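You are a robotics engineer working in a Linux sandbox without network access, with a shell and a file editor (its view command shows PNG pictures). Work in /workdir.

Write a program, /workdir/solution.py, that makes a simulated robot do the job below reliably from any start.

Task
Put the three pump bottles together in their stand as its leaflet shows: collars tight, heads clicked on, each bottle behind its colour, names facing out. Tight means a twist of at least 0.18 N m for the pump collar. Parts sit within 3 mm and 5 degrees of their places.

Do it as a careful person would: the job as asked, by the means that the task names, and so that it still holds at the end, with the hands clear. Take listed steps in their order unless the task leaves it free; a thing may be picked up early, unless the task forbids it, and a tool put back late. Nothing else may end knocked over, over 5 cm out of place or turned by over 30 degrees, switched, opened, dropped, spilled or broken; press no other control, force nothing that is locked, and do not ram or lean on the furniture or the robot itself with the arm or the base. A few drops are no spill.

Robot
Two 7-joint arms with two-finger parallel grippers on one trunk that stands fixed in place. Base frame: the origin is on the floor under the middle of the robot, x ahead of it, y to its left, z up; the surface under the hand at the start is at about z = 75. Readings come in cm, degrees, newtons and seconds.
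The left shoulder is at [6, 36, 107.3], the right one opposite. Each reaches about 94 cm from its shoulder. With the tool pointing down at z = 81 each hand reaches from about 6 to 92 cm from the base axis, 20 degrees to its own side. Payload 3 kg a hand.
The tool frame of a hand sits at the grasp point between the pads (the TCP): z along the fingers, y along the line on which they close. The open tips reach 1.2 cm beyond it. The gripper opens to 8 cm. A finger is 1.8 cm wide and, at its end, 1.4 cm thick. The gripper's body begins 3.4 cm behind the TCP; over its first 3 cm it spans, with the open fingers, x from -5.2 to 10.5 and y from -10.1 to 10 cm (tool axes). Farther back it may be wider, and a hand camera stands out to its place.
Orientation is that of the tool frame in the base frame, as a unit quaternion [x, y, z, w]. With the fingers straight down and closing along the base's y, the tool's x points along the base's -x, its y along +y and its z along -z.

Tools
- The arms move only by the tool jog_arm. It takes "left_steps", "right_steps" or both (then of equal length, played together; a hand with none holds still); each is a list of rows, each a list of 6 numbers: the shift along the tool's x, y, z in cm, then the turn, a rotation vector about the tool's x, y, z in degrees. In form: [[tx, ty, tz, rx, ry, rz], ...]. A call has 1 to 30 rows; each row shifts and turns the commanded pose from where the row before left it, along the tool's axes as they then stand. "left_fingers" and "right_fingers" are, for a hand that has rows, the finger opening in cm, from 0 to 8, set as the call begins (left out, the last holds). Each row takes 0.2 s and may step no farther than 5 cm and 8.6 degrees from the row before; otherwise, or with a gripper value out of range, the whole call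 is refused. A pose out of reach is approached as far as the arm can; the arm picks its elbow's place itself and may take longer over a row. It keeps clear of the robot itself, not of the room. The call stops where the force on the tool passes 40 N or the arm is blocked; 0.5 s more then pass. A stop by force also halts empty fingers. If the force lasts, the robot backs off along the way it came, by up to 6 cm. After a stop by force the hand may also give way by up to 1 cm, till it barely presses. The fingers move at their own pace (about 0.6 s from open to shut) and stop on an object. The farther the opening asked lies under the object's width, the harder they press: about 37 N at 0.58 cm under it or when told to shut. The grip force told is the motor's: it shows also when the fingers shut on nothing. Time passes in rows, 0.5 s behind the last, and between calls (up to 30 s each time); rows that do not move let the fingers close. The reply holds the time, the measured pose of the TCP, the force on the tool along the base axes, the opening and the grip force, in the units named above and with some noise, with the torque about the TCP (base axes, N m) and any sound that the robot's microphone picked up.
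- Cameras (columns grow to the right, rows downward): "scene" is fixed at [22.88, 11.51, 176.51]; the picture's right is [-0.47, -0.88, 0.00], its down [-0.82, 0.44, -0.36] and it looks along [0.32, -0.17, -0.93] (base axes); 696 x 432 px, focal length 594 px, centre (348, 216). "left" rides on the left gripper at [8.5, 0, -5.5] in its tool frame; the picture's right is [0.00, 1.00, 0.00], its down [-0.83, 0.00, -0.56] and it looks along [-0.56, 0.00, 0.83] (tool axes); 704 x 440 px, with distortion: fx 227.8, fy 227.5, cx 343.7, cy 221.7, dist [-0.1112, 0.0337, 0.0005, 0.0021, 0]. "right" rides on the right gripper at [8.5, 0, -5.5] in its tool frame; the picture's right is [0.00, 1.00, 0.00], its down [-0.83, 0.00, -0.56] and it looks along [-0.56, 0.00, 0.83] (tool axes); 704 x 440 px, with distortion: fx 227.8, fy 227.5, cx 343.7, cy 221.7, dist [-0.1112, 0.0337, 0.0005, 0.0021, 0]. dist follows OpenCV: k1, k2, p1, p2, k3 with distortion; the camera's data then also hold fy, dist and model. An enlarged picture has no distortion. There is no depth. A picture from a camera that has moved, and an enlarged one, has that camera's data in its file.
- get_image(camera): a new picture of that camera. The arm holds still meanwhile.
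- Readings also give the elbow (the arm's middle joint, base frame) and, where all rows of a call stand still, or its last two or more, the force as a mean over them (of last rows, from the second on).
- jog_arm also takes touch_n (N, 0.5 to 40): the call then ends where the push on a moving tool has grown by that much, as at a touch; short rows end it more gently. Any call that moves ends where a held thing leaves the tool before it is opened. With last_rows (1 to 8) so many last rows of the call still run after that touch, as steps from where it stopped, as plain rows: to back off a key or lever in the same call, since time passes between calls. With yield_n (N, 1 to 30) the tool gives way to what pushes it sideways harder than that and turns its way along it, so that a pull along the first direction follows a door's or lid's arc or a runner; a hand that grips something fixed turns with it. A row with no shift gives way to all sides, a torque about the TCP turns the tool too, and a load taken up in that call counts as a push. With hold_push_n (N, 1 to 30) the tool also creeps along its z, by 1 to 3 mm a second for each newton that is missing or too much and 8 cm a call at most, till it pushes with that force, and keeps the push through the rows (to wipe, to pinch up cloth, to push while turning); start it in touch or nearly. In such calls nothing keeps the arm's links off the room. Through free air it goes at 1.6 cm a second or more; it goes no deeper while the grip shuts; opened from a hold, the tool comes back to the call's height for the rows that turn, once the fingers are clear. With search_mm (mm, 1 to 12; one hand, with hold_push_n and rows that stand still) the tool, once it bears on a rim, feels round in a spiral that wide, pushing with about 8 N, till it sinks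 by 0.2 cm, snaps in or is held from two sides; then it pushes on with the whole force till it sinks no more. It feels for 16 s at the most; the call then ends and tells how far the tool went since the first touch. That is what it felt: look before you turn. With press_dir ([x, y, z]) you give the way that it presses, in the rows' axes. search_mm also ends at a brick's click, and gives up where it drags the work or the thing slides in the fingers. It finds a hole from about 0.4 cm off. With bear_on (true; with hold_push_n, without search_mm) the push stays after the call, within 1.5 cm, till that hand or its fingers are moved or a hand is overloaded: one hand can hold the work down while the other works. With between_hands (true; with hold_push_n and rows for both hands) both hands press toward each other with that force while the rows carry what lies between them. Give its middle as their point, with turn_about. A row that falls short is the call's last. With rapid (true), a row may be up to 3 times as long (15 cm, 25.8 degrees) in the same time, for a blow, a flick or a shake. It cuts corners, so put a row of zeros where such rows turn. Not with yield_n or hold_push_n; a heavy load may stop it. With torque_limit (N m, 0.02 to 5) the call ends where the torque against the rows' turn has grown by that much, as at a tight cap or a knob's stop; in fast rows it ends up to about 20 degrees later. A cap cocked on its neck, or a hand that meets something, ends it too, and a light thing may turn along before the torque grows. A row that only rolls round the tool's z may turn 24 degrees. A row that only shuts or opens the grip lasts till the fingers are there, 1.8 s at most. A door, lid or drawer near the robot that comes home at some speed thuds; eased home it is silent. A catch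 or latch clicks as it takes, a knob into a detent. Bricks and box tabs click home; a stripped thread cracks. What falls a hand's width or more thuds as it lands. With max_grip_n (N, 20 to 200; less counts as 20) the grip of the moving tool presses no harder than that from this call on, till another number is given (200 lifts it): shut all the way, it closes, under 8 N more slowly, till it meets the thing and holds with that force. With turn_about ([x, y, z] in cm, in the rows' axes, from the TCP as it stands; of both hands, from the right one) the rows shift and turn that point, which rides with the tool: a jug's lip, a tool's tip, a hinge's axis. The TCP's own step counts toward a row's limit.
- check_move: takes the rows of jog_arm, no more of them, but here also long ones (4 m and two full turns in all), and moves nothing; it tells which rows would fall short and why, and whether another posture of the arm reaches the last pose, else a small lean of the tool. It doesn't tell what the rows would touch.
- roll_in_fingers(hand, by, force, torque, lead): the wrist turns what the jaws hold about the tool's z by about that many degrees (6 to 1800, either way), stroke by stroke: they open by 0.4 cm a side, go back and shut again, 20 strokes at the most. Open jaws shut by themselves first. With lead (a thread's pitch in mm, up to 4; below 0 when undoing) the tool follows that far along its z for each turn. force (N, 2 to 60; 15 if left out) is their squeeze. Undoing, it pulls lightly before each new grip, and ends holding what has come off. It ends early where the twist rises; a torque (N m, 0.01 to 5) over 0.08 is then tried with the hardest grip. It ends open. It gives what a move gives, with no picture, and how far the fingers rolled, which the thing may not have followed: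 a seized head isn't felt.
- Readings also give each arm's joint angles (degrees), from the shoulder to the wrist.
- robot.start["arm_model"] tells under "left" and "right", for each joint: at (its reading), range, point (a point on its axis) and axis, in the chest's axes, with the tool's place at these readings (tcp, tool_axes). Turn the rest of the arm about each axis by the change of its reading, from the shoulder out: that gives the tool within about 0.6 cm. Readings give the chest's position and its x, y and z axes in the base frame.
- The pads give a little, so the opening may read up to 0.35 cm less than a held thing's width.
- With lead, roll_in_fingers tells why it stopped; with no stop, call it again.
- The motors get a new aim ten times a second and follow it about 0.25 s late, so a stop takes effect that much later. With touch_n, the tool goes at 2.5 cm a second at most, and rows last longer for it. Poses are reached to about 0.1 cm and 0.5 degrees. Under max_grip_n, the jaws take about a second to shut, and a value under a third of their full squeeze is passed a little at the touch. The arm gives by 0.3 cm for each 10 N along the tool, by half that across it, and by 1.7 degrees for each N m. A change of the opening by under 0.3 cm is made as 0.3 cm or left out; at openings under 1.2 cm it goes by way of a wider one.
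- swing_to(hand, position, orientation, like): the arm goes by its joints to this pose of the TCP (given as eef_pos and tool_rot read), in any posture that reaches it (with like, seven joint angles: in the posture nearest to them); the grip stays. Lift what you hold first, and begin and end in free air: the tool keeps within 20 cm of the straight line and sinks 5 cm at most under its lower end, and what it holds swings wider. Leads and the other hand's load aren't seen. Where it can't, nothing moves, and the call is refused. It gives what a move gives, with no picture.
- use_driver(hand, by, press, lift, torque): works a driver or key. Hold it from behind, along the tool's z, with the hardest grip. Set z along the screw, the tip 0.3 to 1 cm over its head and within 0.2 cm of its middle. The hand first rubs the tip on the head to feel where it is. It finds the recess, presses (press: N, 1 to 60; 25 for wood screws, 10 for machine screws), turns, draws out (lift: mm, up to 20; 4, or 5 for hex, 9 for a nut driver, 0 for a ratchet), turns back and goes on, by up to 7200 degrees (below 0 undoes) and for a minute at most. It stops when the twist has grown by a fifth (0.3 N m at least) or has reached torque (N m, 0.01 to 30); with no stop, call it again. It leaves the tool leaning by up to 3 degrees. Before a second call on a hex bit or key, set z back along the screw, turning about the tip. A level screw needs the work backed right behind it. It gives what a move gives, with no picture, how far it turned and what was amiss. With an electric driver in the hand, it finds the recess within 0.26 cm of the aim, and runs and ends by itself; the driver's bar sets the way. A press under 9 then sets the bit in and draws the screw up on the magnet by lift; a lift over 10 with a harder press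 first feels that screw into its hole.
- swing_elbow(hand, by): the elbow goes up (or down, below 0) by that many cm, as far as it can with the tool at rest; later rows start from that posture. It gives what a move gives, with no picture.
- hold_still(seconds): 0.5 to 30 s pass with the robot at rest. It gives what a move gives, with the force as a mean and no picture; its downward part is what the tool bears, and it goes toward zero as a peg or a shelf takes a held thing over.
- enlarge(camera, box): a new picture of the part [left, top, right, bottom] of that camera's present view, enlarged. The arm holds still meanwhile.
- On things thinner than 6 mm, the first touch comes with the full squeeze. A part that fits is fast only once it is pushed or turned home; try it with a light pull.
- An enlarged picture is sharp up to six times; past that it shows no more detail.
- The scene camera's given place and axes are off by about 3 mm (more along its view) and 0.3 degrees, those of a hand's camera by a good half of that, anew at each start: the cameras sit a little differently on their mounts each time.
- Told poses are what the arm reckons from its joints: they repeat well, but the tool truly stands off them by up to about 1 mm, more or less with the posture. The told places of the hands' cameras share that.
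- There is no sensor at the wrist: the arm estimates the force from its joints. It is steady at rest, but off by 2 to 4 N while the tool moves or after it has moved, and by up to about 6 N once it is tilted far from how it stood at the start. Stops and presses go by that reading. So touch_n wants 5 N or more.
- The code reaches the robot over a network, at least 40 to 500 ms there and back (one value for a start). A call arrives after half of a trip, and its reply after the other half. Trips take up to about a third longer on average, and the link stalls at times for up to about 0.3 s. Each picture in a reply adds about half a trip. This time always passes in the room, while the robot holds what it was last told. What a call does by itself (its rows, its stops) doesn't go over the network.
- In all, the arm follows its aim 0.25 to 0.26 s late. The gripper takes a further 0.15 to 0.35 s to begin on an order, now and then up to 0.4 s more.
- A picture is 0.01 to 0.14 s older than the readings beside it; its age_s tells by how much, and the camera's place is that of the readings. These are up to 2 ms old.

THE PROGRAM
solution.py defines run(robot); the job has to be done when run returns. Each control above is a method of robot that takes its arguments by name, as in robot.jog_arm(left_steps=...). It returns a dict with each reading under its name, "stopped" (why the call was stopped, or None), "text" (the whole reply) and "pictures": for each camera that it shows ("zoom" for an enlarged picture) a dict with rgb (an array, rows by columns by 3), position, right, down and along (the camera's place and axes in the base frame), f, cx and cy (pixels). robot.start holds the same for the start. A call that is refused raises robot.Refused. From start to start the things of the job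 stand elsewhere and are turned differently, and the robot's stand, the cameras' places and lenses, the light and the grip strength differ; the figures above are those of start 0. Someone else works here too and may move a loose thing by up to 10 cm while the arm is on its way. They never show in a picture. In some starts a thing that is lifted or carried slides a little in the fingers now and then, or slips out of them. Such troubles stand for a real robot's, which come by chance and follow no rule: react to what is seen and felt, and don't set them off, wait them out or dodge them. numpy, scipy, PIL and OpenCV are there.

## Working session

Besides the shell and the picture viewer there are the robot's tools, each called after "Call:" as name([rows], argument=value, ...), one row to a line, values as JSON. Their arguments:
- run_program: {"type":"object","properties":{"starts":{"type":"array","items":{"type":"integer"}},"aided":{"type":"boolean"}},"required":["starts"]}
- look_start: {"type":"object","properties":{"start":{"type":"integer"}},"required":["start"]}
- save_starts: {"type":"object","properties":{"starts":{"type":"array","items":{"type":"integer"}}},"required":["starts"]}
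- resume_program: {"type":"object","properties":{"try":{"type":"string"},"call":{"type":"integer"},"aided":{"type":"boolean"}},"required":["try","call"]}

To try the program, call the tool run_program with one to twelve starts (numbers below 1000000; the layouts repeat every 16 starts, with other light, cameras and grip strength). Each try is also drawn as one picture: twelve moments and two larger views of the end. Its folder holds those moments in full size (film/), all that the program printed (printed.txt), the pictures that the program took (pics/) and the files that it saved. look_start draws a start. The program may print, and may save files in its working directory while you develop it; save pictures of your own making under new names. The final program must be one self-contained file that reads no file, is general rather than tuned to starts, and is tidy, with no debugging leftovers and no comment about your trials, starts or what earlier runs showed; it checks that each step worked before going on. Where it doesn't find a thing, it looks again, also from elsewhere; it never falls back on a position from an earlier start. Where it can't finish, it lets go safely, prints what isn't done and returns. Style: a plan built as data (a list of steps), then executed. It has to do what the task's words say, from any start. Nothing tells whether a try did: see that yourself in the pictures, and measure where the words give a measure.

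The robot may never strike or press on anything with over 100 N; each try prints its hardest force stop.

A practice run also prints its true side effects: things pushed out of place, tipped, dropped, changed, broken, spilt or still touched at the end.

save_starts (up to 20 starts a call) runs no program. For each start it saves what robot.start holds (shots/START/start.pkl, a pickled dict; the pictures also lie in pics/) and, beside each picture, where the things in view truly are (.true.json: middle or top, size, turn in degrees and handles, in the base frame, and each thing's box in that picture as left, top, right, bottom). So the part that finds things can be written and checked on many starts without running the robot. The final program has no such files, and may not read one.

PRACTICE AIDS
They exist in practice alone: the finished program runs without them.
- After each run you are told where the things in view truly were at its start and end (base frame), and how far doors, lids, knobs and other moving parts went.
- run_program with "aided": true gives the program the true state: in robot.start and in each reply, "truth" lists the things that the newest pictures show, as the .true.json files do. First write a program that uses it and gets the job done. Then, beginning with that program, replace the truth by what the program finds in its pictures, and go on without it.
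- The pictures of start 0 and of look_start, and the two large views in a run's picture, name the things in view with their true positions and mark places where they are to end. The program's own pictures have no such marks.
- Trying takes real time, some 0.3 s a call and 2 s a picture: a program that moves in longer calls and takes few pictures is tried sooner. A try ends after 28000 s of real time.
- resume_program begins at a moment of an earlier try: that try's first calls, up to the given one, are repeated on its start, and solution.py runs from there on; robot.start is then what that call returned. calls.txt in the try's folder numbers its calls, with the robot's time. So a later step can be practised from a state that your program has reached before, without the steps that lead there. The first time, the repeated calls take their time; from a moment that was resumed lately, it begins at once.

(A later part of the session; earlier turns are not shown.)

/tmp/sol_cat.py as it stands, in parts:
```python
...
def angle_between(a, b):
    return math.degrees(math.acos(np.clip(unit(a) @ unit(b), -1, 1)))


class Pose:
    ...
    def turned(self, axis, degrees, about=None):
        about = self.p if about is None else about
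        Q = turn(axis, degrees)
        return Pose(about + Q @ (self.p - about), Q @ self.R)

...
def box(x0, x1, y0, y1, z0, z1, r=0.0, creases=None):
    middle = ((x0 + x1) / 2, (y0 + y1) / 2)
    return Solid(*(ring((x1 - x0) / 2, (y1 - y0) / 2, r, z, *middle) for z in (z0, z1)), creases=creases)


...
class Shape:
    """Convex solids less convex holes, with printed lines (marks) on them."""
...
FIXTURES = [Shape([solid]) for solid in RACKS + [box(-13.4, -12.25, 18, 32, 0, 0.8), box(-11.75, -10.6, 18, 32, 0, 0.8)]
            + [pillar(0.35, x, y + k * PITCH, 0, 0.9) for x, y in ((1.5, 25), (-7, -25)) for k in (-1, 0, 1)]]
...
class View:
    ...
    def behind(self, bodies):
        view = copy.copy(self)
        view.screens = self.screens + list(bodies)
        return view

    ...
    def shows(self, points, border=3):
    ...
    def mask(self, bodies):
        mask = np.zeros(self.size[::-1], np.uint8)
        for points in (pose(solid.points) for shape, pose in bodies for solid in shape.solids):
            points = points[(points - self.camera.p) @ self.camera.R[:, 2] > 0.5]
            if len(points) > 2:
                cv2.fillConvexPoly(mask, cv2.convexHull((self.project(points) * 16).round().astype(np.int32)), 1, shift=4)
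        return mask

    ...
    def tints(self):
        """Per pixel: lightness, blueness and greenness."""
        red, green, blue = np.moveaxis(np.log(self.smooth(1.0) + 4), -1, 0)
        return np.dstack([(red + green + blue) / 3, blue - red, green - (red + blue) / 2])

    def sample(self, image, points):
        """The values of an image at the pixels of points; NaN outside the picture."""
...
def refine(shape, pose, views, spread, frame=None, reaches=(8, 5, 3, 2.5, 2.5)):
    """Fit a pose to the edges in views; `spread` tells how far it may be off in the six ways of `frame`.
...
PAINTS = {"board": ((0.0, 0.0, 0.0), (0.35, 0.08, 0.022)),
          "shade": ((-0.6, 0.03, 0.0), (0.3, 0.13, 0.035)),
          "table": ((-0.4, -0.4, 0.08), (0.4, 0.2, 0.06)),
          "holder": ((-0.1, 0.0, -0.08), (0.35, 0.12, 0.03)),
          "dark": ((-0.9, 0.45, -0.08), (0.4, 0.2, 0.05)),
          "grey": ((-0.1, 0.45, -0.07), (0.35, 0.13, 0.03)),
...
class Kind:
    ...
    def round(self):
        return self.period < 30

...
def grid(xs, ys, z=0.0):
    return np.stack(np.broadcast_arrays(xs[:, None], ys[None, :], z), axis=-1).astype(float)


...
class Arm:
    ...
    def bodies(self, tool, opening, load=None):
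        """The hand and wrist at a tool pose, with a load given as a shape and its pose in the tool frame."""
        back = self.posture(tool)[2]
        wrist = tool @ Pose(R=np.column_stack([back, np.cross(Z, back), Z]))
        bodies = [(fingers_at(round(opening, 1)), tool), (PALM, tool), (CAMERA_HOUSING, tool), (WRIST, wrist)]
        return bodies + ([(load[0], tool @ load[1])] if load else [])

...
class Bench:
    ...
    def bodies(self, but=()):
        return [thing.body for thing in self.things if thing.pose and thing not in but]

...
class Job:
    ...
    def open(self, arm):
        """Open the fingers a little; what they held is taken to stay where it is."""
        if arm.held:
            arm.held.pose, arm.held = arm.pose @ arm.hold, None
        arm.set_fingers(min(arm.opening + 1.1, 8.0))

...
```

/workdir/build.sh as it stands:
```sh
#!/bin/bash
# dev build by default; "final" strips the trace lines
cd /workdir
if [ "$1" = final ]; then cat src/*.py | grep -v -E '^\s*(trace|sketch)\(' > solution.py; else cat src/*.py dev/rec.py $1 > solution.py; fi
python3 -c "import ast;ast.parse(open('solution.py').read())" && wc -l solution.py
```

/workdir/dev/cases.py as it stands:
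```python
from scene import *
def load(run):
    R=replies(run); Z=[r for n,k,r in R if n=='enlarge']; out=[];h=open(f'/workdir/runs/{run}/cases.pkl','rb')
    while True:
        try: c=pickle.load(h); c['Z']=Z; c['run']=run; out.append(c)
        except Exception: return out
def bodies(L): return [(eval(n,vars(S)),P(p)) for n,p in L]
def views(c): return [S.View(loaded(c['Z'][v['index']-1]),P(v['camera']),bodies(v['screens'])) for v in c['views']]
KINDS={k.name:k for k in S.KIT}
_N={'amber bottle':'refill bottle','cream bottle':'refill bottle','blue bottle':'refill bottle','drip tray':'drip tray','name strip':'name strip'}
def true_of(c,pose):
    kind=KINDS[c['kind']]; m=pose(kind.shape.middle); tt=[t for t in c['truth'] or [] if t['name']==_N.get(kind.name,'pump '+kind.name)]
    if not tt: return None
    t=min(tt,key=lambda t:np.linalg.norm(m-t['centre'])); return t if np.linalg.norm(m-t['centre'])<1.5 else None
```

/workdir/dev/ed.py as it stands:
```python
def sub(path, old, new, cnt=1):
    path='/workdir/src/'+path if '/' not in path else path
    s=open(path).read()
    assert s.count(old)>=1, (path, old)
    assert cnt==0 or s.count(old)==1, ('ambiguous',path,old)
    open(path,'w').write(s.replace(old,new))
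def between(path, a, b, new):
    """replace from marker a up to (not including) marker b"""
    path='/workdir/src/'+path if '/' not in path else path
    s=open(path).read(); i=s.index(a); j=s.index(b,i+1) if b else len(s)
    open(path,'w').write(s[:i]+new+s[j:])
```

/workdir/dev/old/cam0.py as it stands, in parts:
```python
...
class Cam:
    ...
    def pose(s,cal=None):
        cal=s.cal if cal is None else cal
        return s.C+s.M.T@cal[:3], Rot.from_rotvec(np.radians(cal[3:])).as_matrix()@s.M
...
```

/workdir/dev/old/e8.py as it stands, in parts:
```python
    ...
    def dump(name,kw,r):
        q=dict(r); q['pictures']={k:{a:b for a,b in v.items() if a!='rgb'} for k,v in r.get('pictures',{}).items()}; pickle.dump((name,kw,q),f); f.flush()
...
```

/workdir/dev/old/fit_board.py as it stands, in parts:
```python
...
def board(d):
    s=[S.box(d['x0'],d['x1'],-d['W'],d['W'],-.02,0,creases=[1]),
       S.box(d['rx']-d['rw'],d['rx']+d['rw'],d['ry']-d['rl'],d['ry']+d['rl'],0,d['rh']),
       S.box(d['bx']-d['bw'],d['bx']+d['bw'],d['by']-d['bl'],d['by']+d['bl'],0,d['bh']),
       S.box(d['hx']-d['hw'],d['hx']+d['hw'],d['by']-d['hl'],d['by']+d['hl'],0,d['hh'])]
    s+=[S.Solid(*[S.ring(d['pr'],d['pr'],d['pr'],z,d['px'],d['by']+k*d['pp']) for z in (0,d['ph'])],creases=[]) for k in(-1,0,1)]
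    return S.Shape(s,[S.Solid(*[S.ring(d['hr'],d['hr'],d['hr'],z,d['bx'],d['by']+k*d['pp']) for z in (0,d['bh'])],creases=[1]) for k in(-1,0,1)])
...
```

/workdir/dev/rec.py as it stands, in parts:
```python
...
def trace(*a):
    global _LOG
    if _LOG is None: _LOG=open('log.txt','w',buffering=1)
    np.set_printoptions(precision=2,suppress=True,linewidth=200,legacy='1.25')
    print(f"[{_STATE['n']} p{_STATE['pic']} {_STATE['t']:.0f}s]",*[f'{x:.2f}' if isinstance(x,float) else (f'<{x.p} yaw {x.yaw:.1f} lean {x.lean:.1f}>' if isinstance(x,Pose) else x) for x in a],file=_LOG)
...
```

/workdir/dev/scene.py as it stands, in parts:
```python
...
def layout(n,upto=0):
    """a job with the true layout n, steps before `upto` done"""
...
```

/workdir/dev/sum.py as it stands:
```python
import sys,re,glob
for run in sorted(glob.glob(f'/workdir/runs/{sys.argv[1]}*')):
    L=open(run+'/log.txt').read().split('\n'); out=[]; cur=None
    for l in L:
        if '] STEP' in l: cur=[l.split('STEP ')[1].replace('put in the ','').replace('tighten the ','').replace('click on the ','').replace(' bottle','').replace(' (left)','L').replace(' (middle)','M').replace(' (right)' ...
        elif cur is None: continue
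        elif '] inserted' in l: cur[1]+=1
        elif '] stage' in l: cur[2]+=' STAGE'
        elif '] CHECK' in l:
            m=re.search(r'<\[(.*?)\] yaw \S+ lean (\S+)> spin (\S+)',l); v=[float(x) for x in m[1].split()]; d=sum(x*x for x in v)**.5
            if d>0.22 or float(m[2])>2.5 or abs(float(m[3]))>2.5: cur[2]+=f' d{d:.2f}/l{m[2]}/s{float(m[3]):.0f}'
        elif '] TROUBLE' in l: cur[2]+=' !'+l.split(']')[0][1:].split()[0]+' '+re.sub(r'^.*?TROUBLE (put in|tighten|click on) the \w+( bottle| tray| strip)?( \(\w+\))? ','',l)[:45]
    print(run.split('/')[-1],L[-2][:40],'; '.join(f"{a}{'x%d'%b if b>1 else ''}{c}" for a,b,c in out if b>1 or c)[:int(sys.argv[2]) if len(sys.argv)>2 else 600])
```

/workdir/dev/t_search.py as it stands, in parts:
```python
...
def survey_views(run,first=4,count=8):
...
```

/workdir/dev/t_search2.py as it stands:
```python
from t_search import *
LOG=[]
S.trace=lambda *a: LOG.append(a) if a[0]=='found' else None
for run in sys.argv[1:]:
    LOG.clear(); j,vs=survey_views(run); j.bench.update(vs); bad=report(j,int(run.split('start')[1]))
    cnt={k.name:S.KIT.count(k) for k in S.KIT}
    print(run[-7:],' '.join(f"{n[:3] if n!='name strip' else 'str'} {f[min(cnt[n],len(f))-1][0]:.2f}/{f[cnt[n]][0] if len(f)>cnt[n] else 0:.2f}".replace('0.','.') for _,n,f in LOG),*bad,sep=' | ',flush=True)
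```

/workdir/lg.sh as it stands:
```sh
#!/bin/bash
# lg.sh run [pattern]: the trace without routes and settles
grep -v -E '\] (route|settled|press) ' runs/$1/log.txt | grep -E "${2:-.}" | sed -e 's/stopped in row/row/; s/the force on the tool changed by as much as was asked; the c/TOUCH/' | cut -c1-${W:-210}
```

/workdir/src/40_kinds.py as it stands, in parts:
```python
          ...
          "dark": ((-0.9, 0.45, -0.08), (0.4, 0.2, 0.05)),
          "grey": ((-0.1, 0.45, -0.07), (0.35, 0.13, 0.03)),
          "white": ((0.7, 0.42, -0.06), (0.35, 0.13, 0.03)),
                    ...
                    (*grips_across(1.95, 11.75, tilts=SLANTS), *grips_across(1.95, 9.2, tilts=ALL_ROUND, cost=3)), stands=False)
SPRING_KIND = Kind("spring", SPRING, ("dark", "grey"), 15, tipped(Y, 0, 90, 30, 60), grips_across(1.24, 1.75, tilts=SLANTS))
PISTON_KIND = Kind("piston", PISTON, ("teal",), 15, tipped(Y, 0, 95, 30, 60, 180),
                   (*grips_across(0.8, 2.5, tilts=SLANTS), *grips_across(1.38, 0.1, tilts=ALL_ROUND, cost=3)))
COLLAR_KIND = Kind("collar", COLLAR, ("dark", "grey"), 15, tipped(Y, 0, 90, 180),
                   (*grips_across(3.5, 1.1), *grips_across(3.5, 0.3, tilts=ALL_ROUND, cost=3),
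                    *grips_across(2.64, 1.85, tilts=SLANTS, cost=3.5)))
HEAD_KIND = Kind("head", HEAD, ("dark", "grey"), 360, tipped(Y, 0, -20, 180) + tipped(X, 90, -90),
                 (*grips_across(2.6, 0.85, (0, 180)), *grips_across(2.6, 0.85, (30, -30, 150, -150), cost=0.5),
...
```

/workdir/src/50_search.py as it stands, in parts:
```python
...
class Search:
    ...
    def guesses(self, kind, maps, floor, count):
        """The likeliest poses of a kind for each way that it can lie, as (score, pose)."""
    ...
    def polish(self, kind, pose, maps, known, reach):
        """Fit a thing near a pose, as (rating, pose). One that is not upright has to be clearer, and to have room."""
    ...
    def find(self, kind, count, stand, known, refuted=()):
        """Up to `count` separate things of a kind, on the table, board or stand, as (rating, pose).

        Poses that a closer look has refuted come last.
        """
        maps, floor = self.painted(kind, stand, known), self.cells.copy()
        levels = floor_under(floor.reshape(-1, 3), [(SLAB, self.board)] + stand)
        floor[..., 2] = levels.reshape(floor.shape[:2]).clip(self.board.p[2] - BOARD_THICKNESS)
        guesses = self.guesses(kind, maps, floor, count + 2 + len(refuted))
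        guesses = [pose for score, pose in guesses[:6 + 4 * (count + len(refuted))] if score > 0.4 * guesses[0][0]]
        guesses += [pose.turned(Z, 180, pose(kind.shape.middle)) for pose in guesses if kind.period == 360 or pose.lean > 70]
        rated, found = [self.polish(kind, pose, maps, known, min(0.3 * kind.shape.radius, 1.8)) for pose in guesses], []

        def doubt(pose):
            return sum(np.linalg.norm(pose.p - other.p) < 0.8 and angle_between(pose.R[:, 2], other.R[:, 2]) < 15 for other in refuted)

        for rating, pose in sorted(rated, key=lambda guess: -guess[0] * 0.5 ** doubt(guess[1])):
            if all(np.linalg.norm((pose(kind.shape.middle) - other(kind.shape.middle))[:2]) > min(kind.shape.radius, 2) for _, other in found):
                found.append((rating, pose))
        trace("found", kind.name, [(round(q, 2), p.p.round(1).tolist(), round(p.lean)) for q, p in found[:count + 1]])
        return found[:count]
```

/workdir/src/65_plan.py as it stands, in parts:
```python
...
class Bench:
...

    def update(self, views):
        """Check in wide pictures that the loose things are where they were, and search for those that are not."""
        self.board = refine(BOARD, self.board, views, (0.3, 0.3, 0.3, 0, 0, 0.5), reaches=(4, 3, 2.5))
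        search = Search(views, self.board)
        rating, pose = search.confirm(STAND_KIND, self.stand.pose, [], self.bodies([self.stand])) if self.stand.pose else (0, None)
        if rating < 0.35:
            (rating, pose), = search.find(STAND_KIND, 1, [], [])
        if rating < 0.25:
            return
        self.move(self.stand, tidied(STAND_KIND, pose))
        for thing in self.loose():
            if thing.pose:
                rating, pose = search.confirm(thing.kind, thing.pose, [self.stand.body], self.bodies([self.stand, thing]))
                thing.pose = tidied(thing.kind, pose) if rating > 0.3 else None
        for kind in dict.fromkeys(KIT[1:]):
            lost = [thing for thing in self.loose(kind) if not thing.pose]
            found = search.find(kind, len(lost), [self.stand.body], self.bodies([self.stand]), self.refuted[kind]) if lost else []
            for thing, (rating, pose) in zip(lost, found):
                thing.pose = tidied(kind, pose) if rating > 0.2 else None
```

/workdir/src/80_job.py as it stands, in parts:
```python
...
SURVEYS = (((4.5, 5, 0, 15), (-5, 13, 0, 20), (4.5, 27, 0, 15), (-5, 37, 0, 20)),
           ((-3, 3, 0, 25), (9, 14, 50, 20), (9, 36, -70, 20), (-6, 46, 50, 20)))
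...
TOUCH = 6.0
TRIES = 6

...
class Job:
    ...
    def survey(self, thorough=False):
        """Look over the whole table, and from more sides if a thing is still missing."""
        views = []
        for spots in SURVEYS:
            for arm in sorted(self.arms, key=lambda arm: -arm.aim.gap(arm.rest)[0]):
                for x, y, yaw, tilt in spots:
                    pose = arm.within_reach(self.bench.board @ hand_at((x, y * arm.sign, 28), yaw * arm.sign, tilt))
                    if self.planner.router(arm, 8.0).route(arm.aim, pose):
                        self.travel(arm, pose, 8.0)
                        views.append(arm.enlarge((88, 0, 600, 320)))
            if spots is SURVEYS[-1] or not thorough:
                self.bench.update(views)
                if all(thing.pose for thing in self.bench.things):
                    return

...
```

View /workdir/v/a.png

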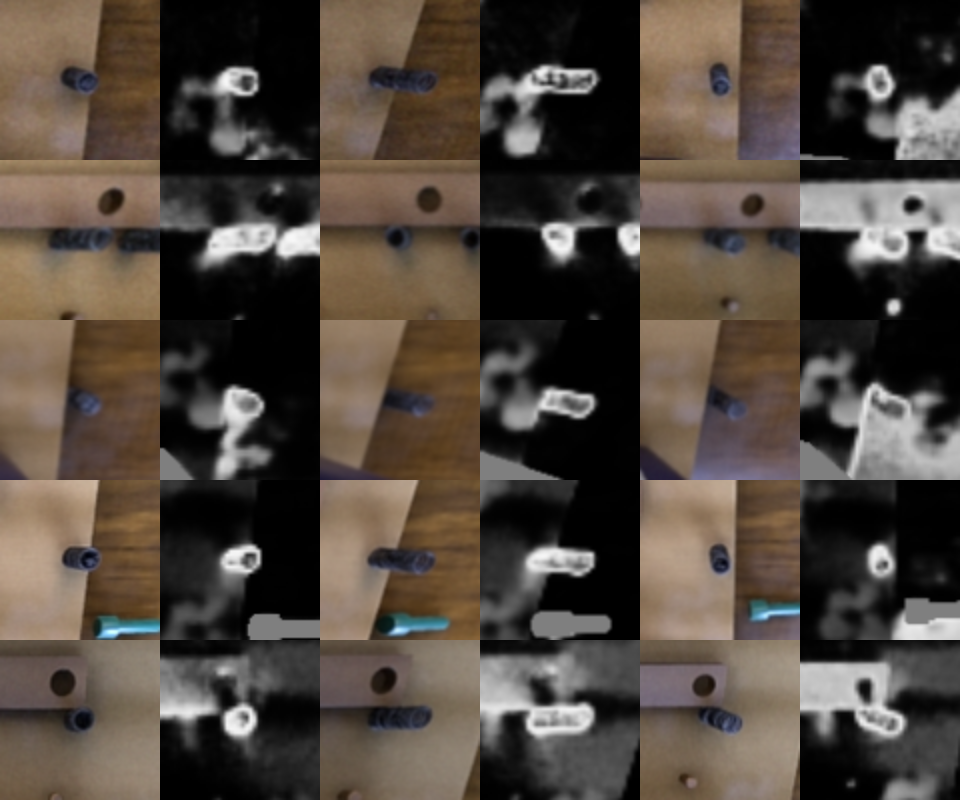

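```bash
cd /workdir; cat > /tmp/t6.py <<'E'
from t_search import *
import collections
D=collections.defaultdict(list)
for run in ['023_start%d'%n for n in range(48,60)]+['022_start33','022_start39']:
    n=int(run.split('start')[1]); j,vs=survey_views(run,count=8); b=j.bench; b.board=S.refine(S.BOARD,b.board,vs,(.3,.3,.3,0,0,.5),reaches=(4,3,2.5))
    L=layout(n); wood=b.board(S.grid(np.arange(-15.0,15),np.arange(-39.0,39)).reshape(-1,3))
    for v in vs:
        t=v.sample(v.tints,wood[v.shows(wood)]); t=t[np.abs(t[:,1]-np.percentile(t[:,1],35))<0.15]; T=v.tints-np.median(t,0)
        allm=cv2.dilate(v.mask(L.bench.bodies()+v.screens),np.ones((9,9)))
        for th in L.bench.things:
            if th.kind in(S.SPRING_KIND,S.COLLAR_KIND) and th.pose.lean<3 and v.behind(L.bench.bodies([th])).shows(th.points).all():
                if th.kind is S.COLLAR_KIND and n%16 in(2,5,10,11): continue
                D[th.kind.name].append(T[cv2.erode(v.mask([th.body]),np.ones((3,3)))>0])
        fx=v.mask([(S.FIXTURES[k],b.board) for k in range(4)]); sl=v.mask([(S.SLAB,b.board)]); tb=v.mask([(S.AIR,b.board)])
        D['rack'].append(T[(cv2.erode(fx,np.ones((5,5)))>0)&(allm==0)][::7]); D['board'].append(T[(cv2.erode(sl,np.ones((5,5)))>0)&(cv2.dilate(fx,np.ones((5,5)))==0)&(allm==0)][::53])
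        D['table'].append(T[(cv2.dilate(sl,np.ones((9,9)))==0)&(allm==0)&(v.mask([(S.Shape([S.box(-19,15,-58,58,-1.3,-1.2)]),b.board)])>0)][::13])
D={k:np.vstack(v) for k,v in D.items()}; pickle.dump(D,open('/tmp/tints.pkl','wb'))
means,spreads=np.float32(list(S.PAINTS.values())).transpose(1,0,2)
for k,v in D.items():
    off=(v[:,None]-means)/spreads; o=(1+(off**2).sum(-1)/6)**-4.5/spreads.prod(1); o/=o.sum(1,keepdims=True)
    print(k,len(v),*[np.percentile(v,q,axis=0).round(2) for q in(5,50,95)],{p:round(float(x),2) for p,x in zip(S.PAINTS,o.mean(0)) if x>0.025})
E
./py /tmp/t6.py
```

```text
collar 131002 [-1.53 -0.08 -0.11] [-0.96  0.38 -0.06] [-0.11  0.63  0.02] {'board': 0.12, 'shade': 0.15, 'dark': 0.58, 'grey': 0.08}
spring 49062 [-1.39  0.19 -0.16] [-0.74  0.55 -0.11] [-0.22  0.8  -0.05] {'shade': 0.03, 'holder': 0.03, 'dark': 0.58, 'grey': 0.21, 'blue': 0.12}
rack 70088 [-0.67 -0.34 -0.13] [-0.08  0.07 -0.06] [0.26 0.37 0.03] {'board': 0.14, 'shade': 0.13, 'table': 0.14, 'holder': 0.32, 'dark': 0.05, 'grey': 0.15, 'white': 0.05}
board 150902 [-0.26 -0.09 -0.03] [ 0.04  0.01 -0.  ] [0.3  0.16 0.02] {'board': 0.81, 'shade': 0.08, 'holder': 0.04}
table 356701 [-0.95 -0.63 -0.05] [-0.53 -0.39  0.09] [0.12 0.12 0.18] {'board': 0.07, 'shade': 0.06, 'table': 0.68, 'holder': 0.04, 'cream': 0.11}
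```

```bash
cd /workdir; cat > /tmp/e.py <<'E'
from ed import *
sub('40_kinds.py','''          "grey": (''','''          "steel": ((-0.72, 0.57, -0.11), (0.3, 0.15, 0.03)),
          "grey": (''')
sub('40_kinds.py','SPRING, ("dark", "grey")','SPRING, ("dark", "steel")')
sub('40_kinds.py','COLLAR, ("dark", "grey")','COLLAR, ("dark", "steel", "grey")')
sub('40_kinds.py','HEAD, ("dark", "grey")','HEAD, ("dark", "steel", "grey")')
between('50_search.py','        guesses = self.guesses(kind, maps, floor, count + 2','        trace("found"','''        guesses, rated, found = self.guesses(kind, maps, floor, 12), [], []

        def worth(guess):
            rating, pose = guess
            return rating * 0.5 ** sum(np.linalg.norm(pose.p - other.p) < 0.8 and angle_between(pose.R[:, 2], other.R[:, 2]) < 15 for other in refuted)

        for first in range(0, len(guesses), batch := 6 + 3 * count):
            poses = [pose for score, pose in guesses[first:first + batch] if score > 0.3 * guesses[0][0]]
            poses += [pose.turned(Z, 180, pose(kind.shape.middle)) for pose in poses if kind.period == 360 or pose.lean > 70]
            rated, found = rated + [self.polish(kind, pose, maps, known, min(0.3 * kind.shape.radius, 1.8)) for pose in poses], []
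            for rating, pose in sorted(rated, key=worth, reverse=True):
                if all(np.linalg.norm((pose(kind.shape.middle) - other(kind.shape.middle))[:2]) > min(kind.shape.radius, 2) for _, other in found):
                    found.append((rating, pose))
            if sum(worth(guess) > 0.38 for guess in found) >= count:
                break
''')
E
./py /tmp/e.py; cat > dev/ts.sh <<'E'
cd /workdir
(./py dev/t_search2.py 023_start{48,49,50,51,52,53} 022_start{33,37} > /tmp/a.txt 2>&1 & ./py dev/t_search2.py 023_start{54,55,56,57,58,59} 022_start{39,42} > /tmp/b.txt 2>&1; wait); cat /tmp/a.txt /tmp/b.txt | cut -c1-290
E
time bash dev/ts.sh
```

```text
start48 | sta .70/.11 amb .73/.18 blu .60/.22 cre .49/.07 dri .66/.39 str .69/.42 cha .41/.21 pis .60/.00 col .64/.27 hea .66/.18 spr .51/.23
start49 | sta .70/.23 amb .71/.16 blu .53/.22 cre .54/.11 dri .64/.34 str .73/.43 cha .40/.22 pis .57/.00 col .60/.29 hea .63/.19 spr .57/.18
start50 | sta .67/.09 amb .70/.16 blu .50/.19 cre .54/.10 dri .60/.41 str .67/.38 cha .40/.21 pis .57/.00 col .60/.24 hea .67/.00 spr .54/.13
start51 | sta .68/.13 amb .70/.14 blu .45/.21 cre .45/.09 dri .61/.40 str .62/.44 cha .42/.12 pis .61/.00 col .60/.30 hea .65/.36 spr .47/.26
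start52 | sta .70/.14 amb .72/.21 blu .50/.27 cre .45/.12 dri .74/.36 str .73/.44 cha .41/.19 pis .56/.09 col .66/.28 hea .69/.16 spr .50/.19
start53 | sta .68/.14 amb .71/.18 blu .63/.24 cre .45/.11 dri .71/.42 str .72/.45 cha .43/.11 pis .52/.00 col .64/.27 hea .70/.09 spr .40/.23
start33 | sta .68/.10 amb .70/.17 blu .51/.20 cre .43/.13 dri .64/.39 str .53/.43 cha .48/.24 pis .54/.00 col .60/.29 hea .60/.19 spr .52/.18
start37 | sta .67/.13 amb .70/.16 blu .68/.20 cre .47/.10 dri .68/.39 str .62/.42 cha .42/.20 pis .58/.00 col .63/.26 hea .68/.07 spr .54/.24
start54 | sta .66/.12 amb .72/.17 blu .55/.18 cre .49/.06 dri .67/.39 str .66/.42 cha .39/.22 pis .52/.00 col .65/.27 hea .66/.16 spr .57/.20
start55 | sta .68/.14 amb .67/.15 blu .46/.20 cre .43/.10 dri .62/.38 str .52/.42 cha .42/.20 pis .46/.09 col .61/.27 hea .68/.08 spr .33/.24
start56 | sta .69/.23 amb .69/.18 blu .48/.21 cre .45/.13 dri .72/.45 str .59/.40 cha .43/.23 pis .56/.00 col .65/.29 hea .67/.09 spr .30/.22
start57 | sta .71/.13 amb .68/.17 blu .49/.20 cre .50/.07 dri .65/.37 str .59/.46 cha .40/.14 pis .56/.09 col .60/.27 hea .62/.18 spr .31/.18
start58 | sta .68/.14 amb .72/.18 blu .53/.22 cre .50/.08 dri .67/.40 str .67/.39 cha .39/.14 pis .52/.00 col .60/.21 hea .66/.16 spr .57/.13
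start59 | sta .68/.12 amb .69/.16 blu .52/.18 cre .48/.11 dri .61/.41 str .54/.40 cha .45/.11 pis .53/.06 col .63/.28 hea .66/.08 spr .53/.19
start39 | sta .68/.13 amb .70/.11 blu .51/.22 cre .47/.09 dri .66/.37 str .61/.41 cha .41/.18 pis .56/.08 col .60/.29 hea .65/.08 spr .30/.21
start42 | sta .70/.13 amb .66/.18 blu .51/.23 cre .49/.11 dri .70/.41 str .61/.23 cha .46/.20 pis .52/.06 col .60/.22 hea .63/.15 spr .56/.24
real	4m27.361s
user	8m38.010s
sys	0m1.722s
```

```bash
cd /workdir; cat > /tmp/e.py <<'E'
from ed import *
sub('40_kinds.py','SPRING, ("dark", "steel")','SPRING, ("dark", "steel", "grey")')
sub('65_plan.py','''    def update(self, views):
        """Check in wide pictures that the loose things are where they were, and search for those that are not."""''','''    def update(self, views, clear):
        """Check in wide pictures that the loose things are where they were, and search for those that are not.

        A find has to be rated `clear` at least.
        """''')
sub('65_plan.py','if rating > 0.2 else None','if rating > clear else None')
sub('80_job.py','self.bench.update(views)','self.bench.update(views, 0.18 if spots is SURVEYS[-1] else 0.33)')
E
./py /tmp/e.py; sed -i 's/j.bench.update(vs)/j.bench.update(vs,0.18)/' dev/t_search*.py; bash dev/ts.sh | sed -e 's/| sta.* col/ col/'
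```

```text
start48  col .64/.27 hea .66/.18 spr .61/.14
start49  col .60/.29 hea .63/.19 spr .63/.14
start50  col .60/.24 hea .67/.00 spr .55/.18
start51  col .60/.30 hea .65/.36 spr .68/.15
start52  col .66/.28 hea .69/.16 spr .59/.14
start53  col .64/.27 hea .70/.09 spr .69/.12
start33  col .60/.29 hea .60/.19 spr .44/.17
start37  col .63/.26 hea .68/.07 spr .63/.13
start54  col .65/.27 hea .66/.16 spr .66/.20
start55  col .61/.27 hea .68/.08 spr .34/.13
start56  col .65/.29 hea .67/.09 spr .64/.13
start57  col .60/.27 hea .62/.18 spr .43/.15
start58  col .60/.21 hea .66/.16 spr .62/.15
start59  col .63/.28 hea .66/.08 spr .51/.20
start39  col .60/.29 hea .65/.08 spr .20/.16 | spring [39.3 27.6 77.7] err [ 3.1 -1.4  0. ] lean 0/0
start42  col .60/.22 hea .63/.15 spr .67/.14
```

```bash
cd /workdir; sed -i 's/^TRIES = 6/TRIES = 8/' src/80_job.py; ./build.sh; python3 -m pyflakes solution.py 2>&1 | head
```

```text
1964 solution.py
python3.13: No module named pyflakes
```

Call:
run_program(starts=[65,70,73,76,79,72], aided=true)

```text
start 65: the program ran to its end; ended at 1071 s after 789 calls; force stops 1, the hardest at 53 N; side effects: none; picture: runs/024_start65/film.png
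truly, at the start (base frame, cm): refill bottle middle [76.0, 8.5, 82.4], turned -90.0 degrees; pump chamber middle [76.0, -26.5, 82.5], turned -90.0 degrees; pump spring middle [62.5, 14.3, 77.7], turned 2.0 degrees; pump piston middle [66.2, 26.8, 78.3], turned -59.0 degrees; refill bottle middle [76.0, 16.9, 82.4], turned -86.0 degrees; pump chamber middle [76.0, -34.0, 82.5], turned -90.0 degrees; pump spring middle [62.6, 18.4, 77.7], turned -52.0 degrees; pump piston middle [48.8, 22.5, 77.1], turned 159.0 degrees; refill bottle middle [76.0, 25.3, 82.4], turned -93.0 degrees; pump chamber middle [76.0, -41.5, 82.5], turned -90.0 degrees; pump spring middle [69.7, 8.3, 77.7], turned -75.0 degrees; pump piston middle [57.1, 19.8, 78.3], turned 34.0 degrees; drip tray middle [54.1, -5.6, 77.0], turned -60.0 degrees; name strip middle [53.5, 16.0, 77.6], turned -90.0 degrees; pump collar middle [67.0, -26.5, 77.6], turned -90.0 degrees; pump head middle [57.1, -26.5, 77.2], turned -90.0 degrees
truly, at the end (base frame, cm): refill bottle middle [70.8, 5.3, 83.2], turned -59.0 degrees; pump chamber middle [70.8, 5.3, 84.3], turned -95.0 degrees; pump spring middle [70.9, 5.3, 87.9], turned -59.0 degrees; pump piston middle [66.8, 26.8, 78.3], turned -59.0 degrees; refill bottle middle [74.5, -1.1, 83.2], turned -60.0 degrees; pump chamber middle [74.5, -1.0, 84.3], turned -66.0 degrees; pump spring middle [65.0, 18.1, 76.8], turned -91.0 degrees; pump piston middle [48.8, 22.5, 77.1], turned 159.0 degrees; refill bottle middle [78.2, -7.5, 83.2], turned -60.0 degrees; pump chamber middle [78.2, -7.5, 84.3], turned -52.0 degrees; pump spring middle [69.0, 9.8, 77.7], turned -79.0 degrees; pump piston middle [57.6, 19.8, 78.3], turned 33.0 degrees; drip tray middle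 [54.5, -5.6, 77.0], turned -60.0 degrees; name strip middle [54.2, 16.0, 77.6], turned -90.0 degrees; pump collar middle [67.2, -26.5, 77.6], turned -90.0 degrees; pump head middle [57.4, -26.5, 77.2], turned -90.0 degrees
put in the spring (left): the spring would not go in
put in the spring (left): the left arm stopped: stopped in row 1 (left hand): the held thing left the tool; the commanded pose is now the measured one
put in the spring (left): the chamber is not where it was
put in the spring (left): the fingers did not get the spring
put in the spring (left): the spring is not where it was
put in the spring (left): the fingers did not get the spring
put in the spring (left): the fingers did not get the spring
put in the spring (left): the fingers did not get the spring
Not done: put in the spring (left), put in the spring (middle), put in the spring (right), put in the piston (left), put in the piston (middle), put in the piston (right), tighten the collar (left), tighten the collar (middle), tighten the collar (right), click on the head (left), click on the head (middle), click on the head (right), put in the drip tray, put in the name strip

start 70: the program ran to its end; ended at 1037 s after 654 calls; force stops 0; side effects: none; picture: runs/024_start70/film.png
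truly, at the start (base frame, cm): refill bottle middle [76.0, 18.5, 82.4], turned -90.0 degrees; pump chamber middle [76.0, -16.5, 82.5], turned -90.0 degrees; pump spring middle [61.6, 13.8, 77.7], turned -60.0 degrees; pump piston middle [68.7, 44.2, 75.6], turned -25.0 degrees; refill bottle middle [76.0, 26.9, 82.4], turned -86.0 degrees; pump chamber middle [76.0, -24.0, 82.5], turned -90.0 degrees; pump spring middle [52.4, 0.3, 77.7], turned -175.0 degrees; pump piston middle [48.5, 14.6, 77.1], turned 1.0 degrees; refill bottle middle [76.0, 35.3, 82.4], turned -93.0 degrees; pump chamber middle [76.0, -31.5, 82.5], turned -90.0 degrees; pump spring middle [64.5, 39.9, 77.7], turned -99.0 degrees; pump piston middle [64.7, 27.2, 78.3], turned -143.0 degrees; drip tray middle [56.0, 1.0, 77.0], turned -90.0 degrees; name strip middle [53.5, 26.0, 77.6], turned -90.0 degrees; pump collar middle [67.0, -16.5, 77.6], turned -90.0 degrees; pump head middle [57.1, -16.5, 77.2], turned -90.0 degrees
truly, at the end (base frame, cm): refill bottle middle [73.3, 8.4, 83.2], turned -90.0 degrees; pump chamber middle [73.2, 8.4, 84.3], turned -131.0 degrees; pump spring middle [73.4, 1.0, 87.9], turned -2.0 degrees; pump piston middle [68.7, 44.2, 75.6], turned -25.0 degrees; refill bottle middle [73.3, 1.0, 83.2], turned -89.0 degrees; pump chamber middle [73.4, 1.0, 84.3], turned -92.0 degrees; pump spring middle [72.9, 1.0, 91.3], turned 178.0 degrees; pump piston middle [48.5, 14.6, 77.1], turned 1.0 degrees; refill bottle middle [73.4, -6.4, 83.2], turned -90.0 degrees; pump chamber middle [73.5, -6.4, 84.3], turned -122.0 degrees; pump spring middle [73.2, 8.4, 87.9], turned 179.0 degrees; pump piston middle [64.7, 27.2, 78.3], turned -143.0 degrees; drip tray middle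 [62.5, -5.6, 77.0], turned -91.0 degrees; name strip middle [53.5, 26.0, 77.6], turned -90.0 degrees; pump collar middle [67.0, -16.5, 77.6], turned -90.0 degrees; pump head middle [57.1, -16.5, 77.2], turned -90.0 degrees
put in the spring (middle): the spring is not seen in its place
put in the spring (middle): the chamber is not where it was
put in the spring (middle): no spring was found
put in the spring (middle): no spring was found
put in the spring (middle): no spring was found
put in the spring (middle): no spring was found
put in the spring (middle): no spring was found
put in the spring (middle): no spring was found
Not done: put in the spring (middle), put in the spring (right), put in the piston (left), put in the piston (middle), put in the piston (right), tighten the collar (left), tighten the collar (middle), tighten the collar (right), click on the head (left), click on the head (middle), click on the head (right), put in the drip tray, put in the name strip

start 73: the program ran to its end; ended at 1439 s after 1083 calls; force stops 0; side effects: none; picture: runs/024_start73/film.png
truly, at the start (base frame, cm): refill bottle middle [66.0, 3.5, 82.4], turned -90.0 degrees; pump chamber middle [66.0, -31.5, 82.5], turned -90.0 degrees; pump spring middle [60.6, 11.8, 77.7], turned 10.0 degrees; pump piston middle [52.3, -20.7, 78.3], turned 130.0 degrees; refill bottle middle [66.0, 11.9, 82.4], turned -86.0 degrees; pump chamber middle [66.0, -39.0, 82.5], turned -90.0 degrees; pump spring middle [46.4, 26.5, 76.6], turned -32.0 degrees; pump piston middle [56.7, 8.7, 78.3], turned -166.0 degrees; refill bottle middle [66.0, 20.3, 82.4], turned -93.0 degrees; pump chamber middle [66.0, -46.5, 82.5], turned -90.0 degrees; pump spring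 middle [46.6, 14.5, 77.7], turned -153.0 degrees; pump piston middle [58.7, 24.6, 78.3], turned -74.0 degrees; drip tray middle [43.9, -18.1, 77.0], turned 113.0 degrees; name strip middle [43.5, 11.0, 77.6], turned -90.0 degrees; pump collar middle [57.0, -31.5, 77.6], turned -90.0 degrees; pump head middle [47.1, -31.5, 77.2], turned -90.0 degrees
truly, at the end (base frame, cm): refill bottle middle [63.7, -6.7, 83.2], turned -90.0 degrees; pump chamber middle [63.7, -6.6, 84.3], turned -88.0 degrees; pump spring middle [63.6, -21.5, 87.9], turned 5.0 degrees; pump piston middle [63.6, -21.5, 91.5], turned 121.0 degrees; refill bottle middle [63.7, -14.0, 83.2], turned -90.0 degrees; pump chamber middle [63.7, -14.1, 84.3], turned -93.0 degrees; pump spring middle [63.6, -6.7, 87.9], turned 45.0 degrees; pump piston middle [63.7, -14.1, 91.5], turned -169.0 degrees; refill bottle middle [63.6, -21.4, 83.2], turned -90.0 degrees; pump spring middle [63.7, -14.1, 87.9], turned -137.0 degrees; pump piston middle [63.7, -6.7, 91.5], turned -72.0 degrees; drip tray middle [58.4, -14.0, 78.6], turned -90.0 degrees; name strip middle [56.0, -14.0, 79.2], turned -90.0 degrees; pump collar middle [63.7, -6.7, 89.6], turned -114.0 degrees; pump head middle [62.3, -6.6, 93.7], turned -90.0 degrees; pump collar middle [63.7, -14.0, 89.6], turned -102.0 degrees
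All steps are done.

start 76: the program ran to its end; ended at 2407 s after 1843 calls; force stops 0; side effects: none; picture: runs/024_start76/film.png
truly, at the start (base frame, cm): refill bottle middle [61.0, 13.5, 82.4], turned -90.0 degrees; pump chamber middle [61.0, -21.5, 82.5], turned -90.0 degrees; pump spring middle [32.9, 11.5, 75.6], turned 78.0 degrees; pump piston middle [41.5, 23.6, 78.3], turned -75.0 degrees; refill bottle middle [61.0, 21.9, 82.4], turned -86.0 degrees; pump chamber middle [61.0, -29.0, 82.5], turned -90.0 degrees; pump spring middle [42.5, 20.0, 77.7], turned -59.0 degrees; pump piston middle [45.9, -0.8, 78.3], turned 132.0 degrees; refill bottle middle [61.0, 30.3, 82.4], turned -93.0 degrees; pump chamber middle [61.0, -36.5, 82.5], turned -90.0 degrees; pump spring middle [65.3, -2.9, 77.7], turned 90.0 degrees; pump piston middle [35.1, 23.9, 78.3], turned -24.0 degrees; drip tray middle [39.3, -7.7, 77.0], turned 77.0 degrees; name strip middle [38.5, 21.0, 77.6], turned -90.0 degrees; pump collar middle [52.0, -21.5, 77.6], turned -90.0 degrees; pump head middle [45.1, -23.6, 77.2], turned 12.0 degrees
truly, at the end (base frame, cm): refill bottle middle [58.7, 3.4, 83.2], turned -90.0 degrees; pump chamber middle [58.6, 3.4, 84.3], turned -91.0 degrees; pump spring middle [60.2, -8.2, 80.4], turned -101.0 degrees; pump piston middle [58.9, -4.0, 88.5], turned -75.0 degrees; refill bottle middle [58.8, -4.0, 83.2], turned -90.0 degrees; pump chamber middle [58.9, -4.0, 84.3], turned -113.0 degrees; pump spring middle [58.6, 3.5, 87.9], turned -93.0 degrees; pump piston middle [46.0, -0.9, 78.3], turned 124.0 degrees; refill bottle middle [58.6, -11.5, 83.2], turned -90.0 degrees; pump chamber middle [58.6,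 -11.5, 84.3], turned -90.0 degrees; pump spring middle [58.5, -11.6, 87.9], turned 91.0 degrees; pump piston middle [58.6, 3.4, 91.5], turned -24.0 degrees; drip tray middle [39.3, -7.7, 77.0], turned 77.0 degrees; name strip middle [38.5, 21.0, 77.6], turned -90.0 degrees; pump collar middle [52.0, -21.5, 77.6], turned -90.0 degrees; pump head middle [45.1, -23.6, 77.2], turned 12.0 degrees
put in the spring (middle): the right arm fell short
put in the piston (middle): the piston does not sit in its place
put in the piston (middle): the chamber is not where it was
put in the chamber (middle): the chamber is not seen in its place
put in the piston (middle): the piston would not go in
put in the piston (middle): the piston would not go in
put in the piston (middle): the piston would not go in
put in the piston (middle): the piston would not go in
put in the piston (middle): the piston would not go in
put in the piston (middle): the piston would not go in
Not done: put in the piston (middle), put in the piston (right), tighten the collar (left), tighten the collar (middle), tighten the collar (right), click on the head (left), click on the head (middle), click on the head (right), put in the drip tray, put in the name strip

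start 79: the program ran to its end; ended at 1590 s after 1116 calls; force stops 0; side effects: none; picture: runs/024_start79/film.png
truly, at the start (base frame, cm): refill bottle middle [61.0, 13.5, 82.4], turned -90.0 degrees; pump chamber middle [61.0, -21.5, 82.5], turned -90.0 degrees; pump spring middle [42.3, 10.5, 77.7], turned -41.0 degrees; pump piston middle [34.6, 27.8, 78.3], turned 40.0 degrees; refill bottle middle [61.0, 21.9, 82.4], turned -86.0 degrees; pump chamber middle [61.0, -29.0, 82.5], turned -90.0 degrees; pump spring middle [50.3, 17.0, 77.7], turned -123.0 degrees; pump piston middle [50.1, 26.7, 78.3], turned -47.0 degrees; refill bottle middle [61.0, 30.3, 82.4], turned -93.0 degrees; pump chamber middle [61.0, -36.5, 82.5], turned -90.0 degrees; pump spring middle [47.5, 14.4, 77.7], turned -88.0 degrees; pump piston middle [50.6, 12.8, 78.3], turned -140.0 degrees; drip tray middle [33.4, -6.6, 76.6], turned -87.0 degrees; name strip middle [38.5, 21.0, 77.6], turned -90.0 degrees; pump collar middle [52.0, -21.5, 77.6], turned -90.0 degrees; pump head middle [41.9, -20.2, 77.2], turned 179.0 degrees
truly, at the end (base frame, cm): refill bottle middle [58.7, 3.4, 83.2], turned -90.0 degrees; pump chamber middle [58.7, 3.4, 84.3], turned -93.0 degrees; pump spring middle [58.8, -11.4, 87.9], turned -45.0 degrees; pump piston middle [58.7, 3.4, 91.5], turned 36.0 degrees; refill bottle middle [58.8, -4.1, 83.2], turned -90.0 degrees; pump chamber middle [58.8, -4.1, 84.3], turned -89.0 degrees; pump spring middle [58.6, 3.4, 87.9], turned -180.0 degrees; pump piston middle [58.8, -4.1, 91.5], turned -51.0 degrees; refill bottle middle [58.7, -11.4, 83.2], turned -90.0 degrees; pump chamber middle [58.7, -11.4, 84.3], turned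 -95.0 degrees; pump spring middle [58.8, -4.1, 87.9], turned -87.0 degrees; pump piston middle [58.7, -11.4, 91.5], turned -146.0 degrees; drip tray middle [53.5, -4.0, 78.6], turned 90.0 degrees; name strip middle [51.0, -4.1, 79.2], turned 90.0 degrees; pump collar middle [58.7, 3.4, 89.6], turned -99.0 degrees; pump head middle [57.4, 3.4, 93.6], turned -90.0 degrees
tighten the collar (left): the collar is not where it was
put in the name strip: the left arm stopped: stopped in row 3 (left hand): the held thing left the tool; the commanded pose is now the measured one
All steps are done.

start 72: the program ran to its end; ended at 1865 s after 1261 calls; force stops 0; side effects: none; picture: runs/024_start72/film.png
truly, at the start (base frame, cm): refill bottle middle [71.0, 8.5, 82.4], turned -90.0 degrees; pump chamber middle [71.0, -26.5, 82.5], turned -90.0 degrees; pump spring middle [52.2, -12.5, 77.7], turned -170.0 degrees; pump piston middle [75.2, -4.9, 78.3], turned 146.0 degrees; refill bottle middle [71.0, 16.9, 82.4], turned -86.0 degrees; pump chamber middle [71.0, -34.0, 82.5], turned -90.0 degrees; pump spring middle [45.6, -5.3, 77.7], turned 37.0 degrees; pump piston middle [44.9, 16.7, 78.3], turned 88.0 degrees; refill bottle middle [71.0, 25.3, 82.4], turned -93.0 degrees; pump chamber middle [71.0, -41.5, 82.5], turned -90.0 degrees; pump spring middle [63.9, 27.8, 77.7], turned 42.0 degrees; pump piston middle [51.5, 22.4, 78.3], turned 129.0 degrees; drip tray middle [56.3, -13.0, 77.0], turned -86.0 degrees; name strip middle [48.5, 16.0, 77.6], turned -90.0 degrees; pump collar middle [62.0, -26.5, 77.6], turned -90.0 degrees; pump head middle [52.1, -26.5, 77.2], turned -90.0 degrees
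truly, at the end (base frame, cm): refill bottle middle [68.6, -1.6, 83.2], turned -90.0 degrees; pump chamber middle [68.7, -1.7, 84.3], turned -88.0 degrees; pump spring middle [68.7, -16.4, 87.9], turned -174.0 degrees; pump piston middle [68.7, -16.5, 91.5], turned 164.0 degrees; refill bottle middle [68.6, -9.0, 83.2], turned -90.0 degrees; pump chamber middle [68.7, -9.0, 84.3], turned -93.0 degrees; pump spring middle [68.6, -9.0, 87.9], turned 33.0 degrees; pump piston middle [68.7, -9.0, 91.5], turned 82.0 degrees; refill bottle middle [68.7, -16.5, 83.2], turned -90.0 degrees; pump chamber middle [68.7, -16.4, 84.3], turned -90.0 degrees; pump spring middle [68.7, -1.6, 87.9], turned 39.0 degrees; pump piston middle [68.6, -1.7, 91.5], turned 130.0 degrees; drip tray middle [63.4, -8.9, 78.6], turned -90.0 degrees; name strip middle [61.0, -9.0, 79.2], turned 90.0 degrees; pump collar middle [68.6, -1.6, 89.6], turned -128.0 degrees; pump head middle [67.3, -1.7, 93.6], turned -90.0 degrees
put in the spring (middle): the spring would not go in
All steps are done.
```

```bash
cd /workdir; python3 dev/sum.py 024 500; for r in 72 79 73; do W=190 ./lg.sh 024_start$r 'strip' | head -12; echo; done
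```

```text
024_start65 [789 p223 1071s] cpu 173.99 springLx6 !386 the spring would not go in; springL !430 the left arm stopped: stopped in row 1 (left ; springLx3 !533 the chamber is not where it was; springL !590 the fingers did not get the spring; springL !633 the spring is not where it was; springL !683 the fingers did not get the spring; springL !734 the fingers did not get the spring; springL !786 the fingers did not get the spring
024_start70 [654 p202 1037s] cpu 177.32 chamberM d0.27/l1.0/s0; springM !357 the spring is not seen in its place; springM !438 the chamber is not where it was; springM !481 no spring was found; springM !516 no spring was found; springM !550 no spring was found; springM !584 no spring was found; springM !618 no spring was found; springM !652 no spring was found
024_start72 [1261 p222 1864s] cpu 144.70 amber STAGE; springMx6 !440 the spring would not go in; springMx2; collarM d0.48/l1.1/s0; drip tray d0.27/l0.7/s0
024_start73 [1083 p187 1439s] cpu 127.74 chamberMx2; collarRx2; drip trayx2; name strip d0.25/l0.4/s-0
024_start76 [1843 p446 2407s] cpu 261.30 amber STAGE; springM !357 the right arm fell short; springMx6; pistonM d0.42/l0.6/s0 !642 the piston does not sit in its place; pistonMx3 !739 the chamber is not where it was; chamberM !789 the chamber is not seen in its place; chamberM d0.26/l0.3/s0 d0.26/l0.1/s0; pistonMx6 !967 the piston would not go in; pistonMx6 !1138 the piston would not go in; pistonMx6 !1312 the piston would not go in; pistonMx6 !1484 the piston would not go in; pistonMx6 !1658 the piston would not go in; pistonMx6 !1831
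024_start79 [1116 p202 1590s] cpu 135.53 chamberM d0.29/l0.5/s0; collarL !566 the collar is not where it was; headM d0.04/l0.6/s4; drip tray STAGE; name strip !1056 the left arm stopped: stopped in row 3 (left 
[26 p12 31s] found name strip [(0.62, [48.5, 16.0, 76.4], 1), (0.4, [38.3, 36.2, 75.8], 103)]
[1219 p214 1796s] STEP put in the name strip
[1222 p214 1805s] transfer name strip <[48.55 16.05 76.44] yaw 180.0 lean 0.0> left cost 0.00 open 2.00 height 0.00
[1228 p216 1814s] relocated name strip <[48.53 16.   76.3 ] yaw 179.9 lean 0.2> moved [-0.02 -0.04 -0.13] [0.98 0.98] [vs truth [0.04 0.   0.1 ] yaw 0 tilt 0]
[1236 p216 1825s] gripped name strip 0.31 [-0.3  0.6  1.2]
[1247 p220 1840s] hold name strip kept [-0.09  0.02  0.06] 0.56 slid [-0.12  0.02  0.13] 0.66 [1.   0.99] [vs truth [-0.04 -0.1   0.01] yaw 180 tilt 1]
[1251 p220 1848s] inserted name strip height -0.02 end 0.00 [-0.2  0.3  4.7] [vs truth [-0.   -0.08  0.  ] yaw 180 tilt 1]
[1259 p222 1856s] relocated name strip <[60.96 -9.03 77.72] yaw -0.0 lean 0.1> moved [0.01 0.06 0.  ] [1.   0.98] [vs truth [-0.03 -0.03 -0.08] yaw 180 tilt 0]
[1259 p222 1856s] CHECK put in the name strip <[0.01 0.06 0.  ] yaw 0.1 lean 0.4> spin 0.11

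[26 p12 29s] found name strip [(0.69, [38.4, 21.0, 76.5], 1), (0.4, [38.4, 16.5, 76.4], 1)]
[1040 p184 1479s] STEP put in the name strip
[1043 p184 1489s] transfer name strip <[38.43 21.05 76.34] yaw 180.0 lean 0.0> left cost 0.00 open 2.00 height 0.00
[1049 p186 1497s] relocated name strip <[38.49 21.05 76.2 ] yaw -180.0 lean 0.1> moved [ 0.06 -0.   -0.14] [1.   0.99] [vs truth [-0.01  0.05 -0.  ] yaw 0 tilt 0]
[1055 p186 1504s] gripped name strip 0.33 [-0.2 -0.1  0.5]
[1056 p186 1506s] TROUBLE put in the name strip the left arm stopped: row 3 (left hand): the held thing left the tool; the commanded pose is now the measured one
[1056 p186 1506s] STEP put in the name strip
[1075 p194 1529s] found name strip [(0.73, [38.4, 20.6, 76.3], 1), (0.43, [38.4, 25.5, 76.3], 1)]
[1077 p194 1536s] transfer name strip <[38.38 20.56 76.29] yaw -180.0 lean 0.0> left cost 0.00 open 2.00 height 0.00
[1083 p196 1543s] relocated name strip <[38.51 20.66 76.22] yaw 179.9 lean 0.4> moved [ 0.13  0.09 -0.07] [0.99 0.98] [vs truth [-0.    0.06  0.02] yaw 0 tilt 0]
[1088 p196 1550s] gripped name strip 0.33 [-1.   1.7  0.6]
[1099 p200 1564s] hold name strip kept [-0.05  0.02  0.02] 0.27 slid [-0.93  0.01  0.31] 5.75 [1.   0.99] [vs truth [-0.03 -0.13 -0.03] yaw 180 tilt 0]

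[26 p12 27s] found name strip [(0.61, [43.5, 11.0, 76.2], 1), (0.22, [36.0, 31.0, 74.8], 78)]
[1039 p179 1382s] STEP put in the name strip
[1042 p179 1390s] transfer name strip <[43.49 10.96 76.22] yaw 0.1 lean 0.0> left cost 0.00 open 2.00 height 0.00
[1048 p181 1398s] relocated name strip <[43.47 10.98 76.18] yaw 0.1 lean 0.2> moved [-0.02  0.02 -0.04] [0.99 0.99] [vs truth [-0.03 -0.03 -0.02] yaw 0 tilt 0]
[1056 p181 1407s] gripped name strip 0.32 [ 0.3 -0.1 -3. ]
[1066 p185 1414s] hold name strip kept [-0.09  0.01  0.05] 0.56 slid [-0.16  0.01  0.06] 0.37 [0.99 0.99] [vs truth [-0.12  0.02 -0.08] yaw 0 tilt 2]
[1073 p185 1424s] inserted name strip height 0.09 end 0.00 [-1.   0.5 -0.7] [vs truth [ 0.    0.04 -0.33] yaw 0 tilt 2]
[1081 p187 1431s] relocated name strip <[ 55.97 -14.23  77.45] yaw -0.0 lean 0.1> moved [ 0.02 -0.19 -0.16] [0.99 0.99] [vs truth [-0.04 -0.23 -0.35] yaw 0 tilt 0]
[1081 p187 1431s] CHECK put in the name strip <[ 0.02 -0.19 -0.16] yaw -0.0 lean 0.4> spin -0.01
```

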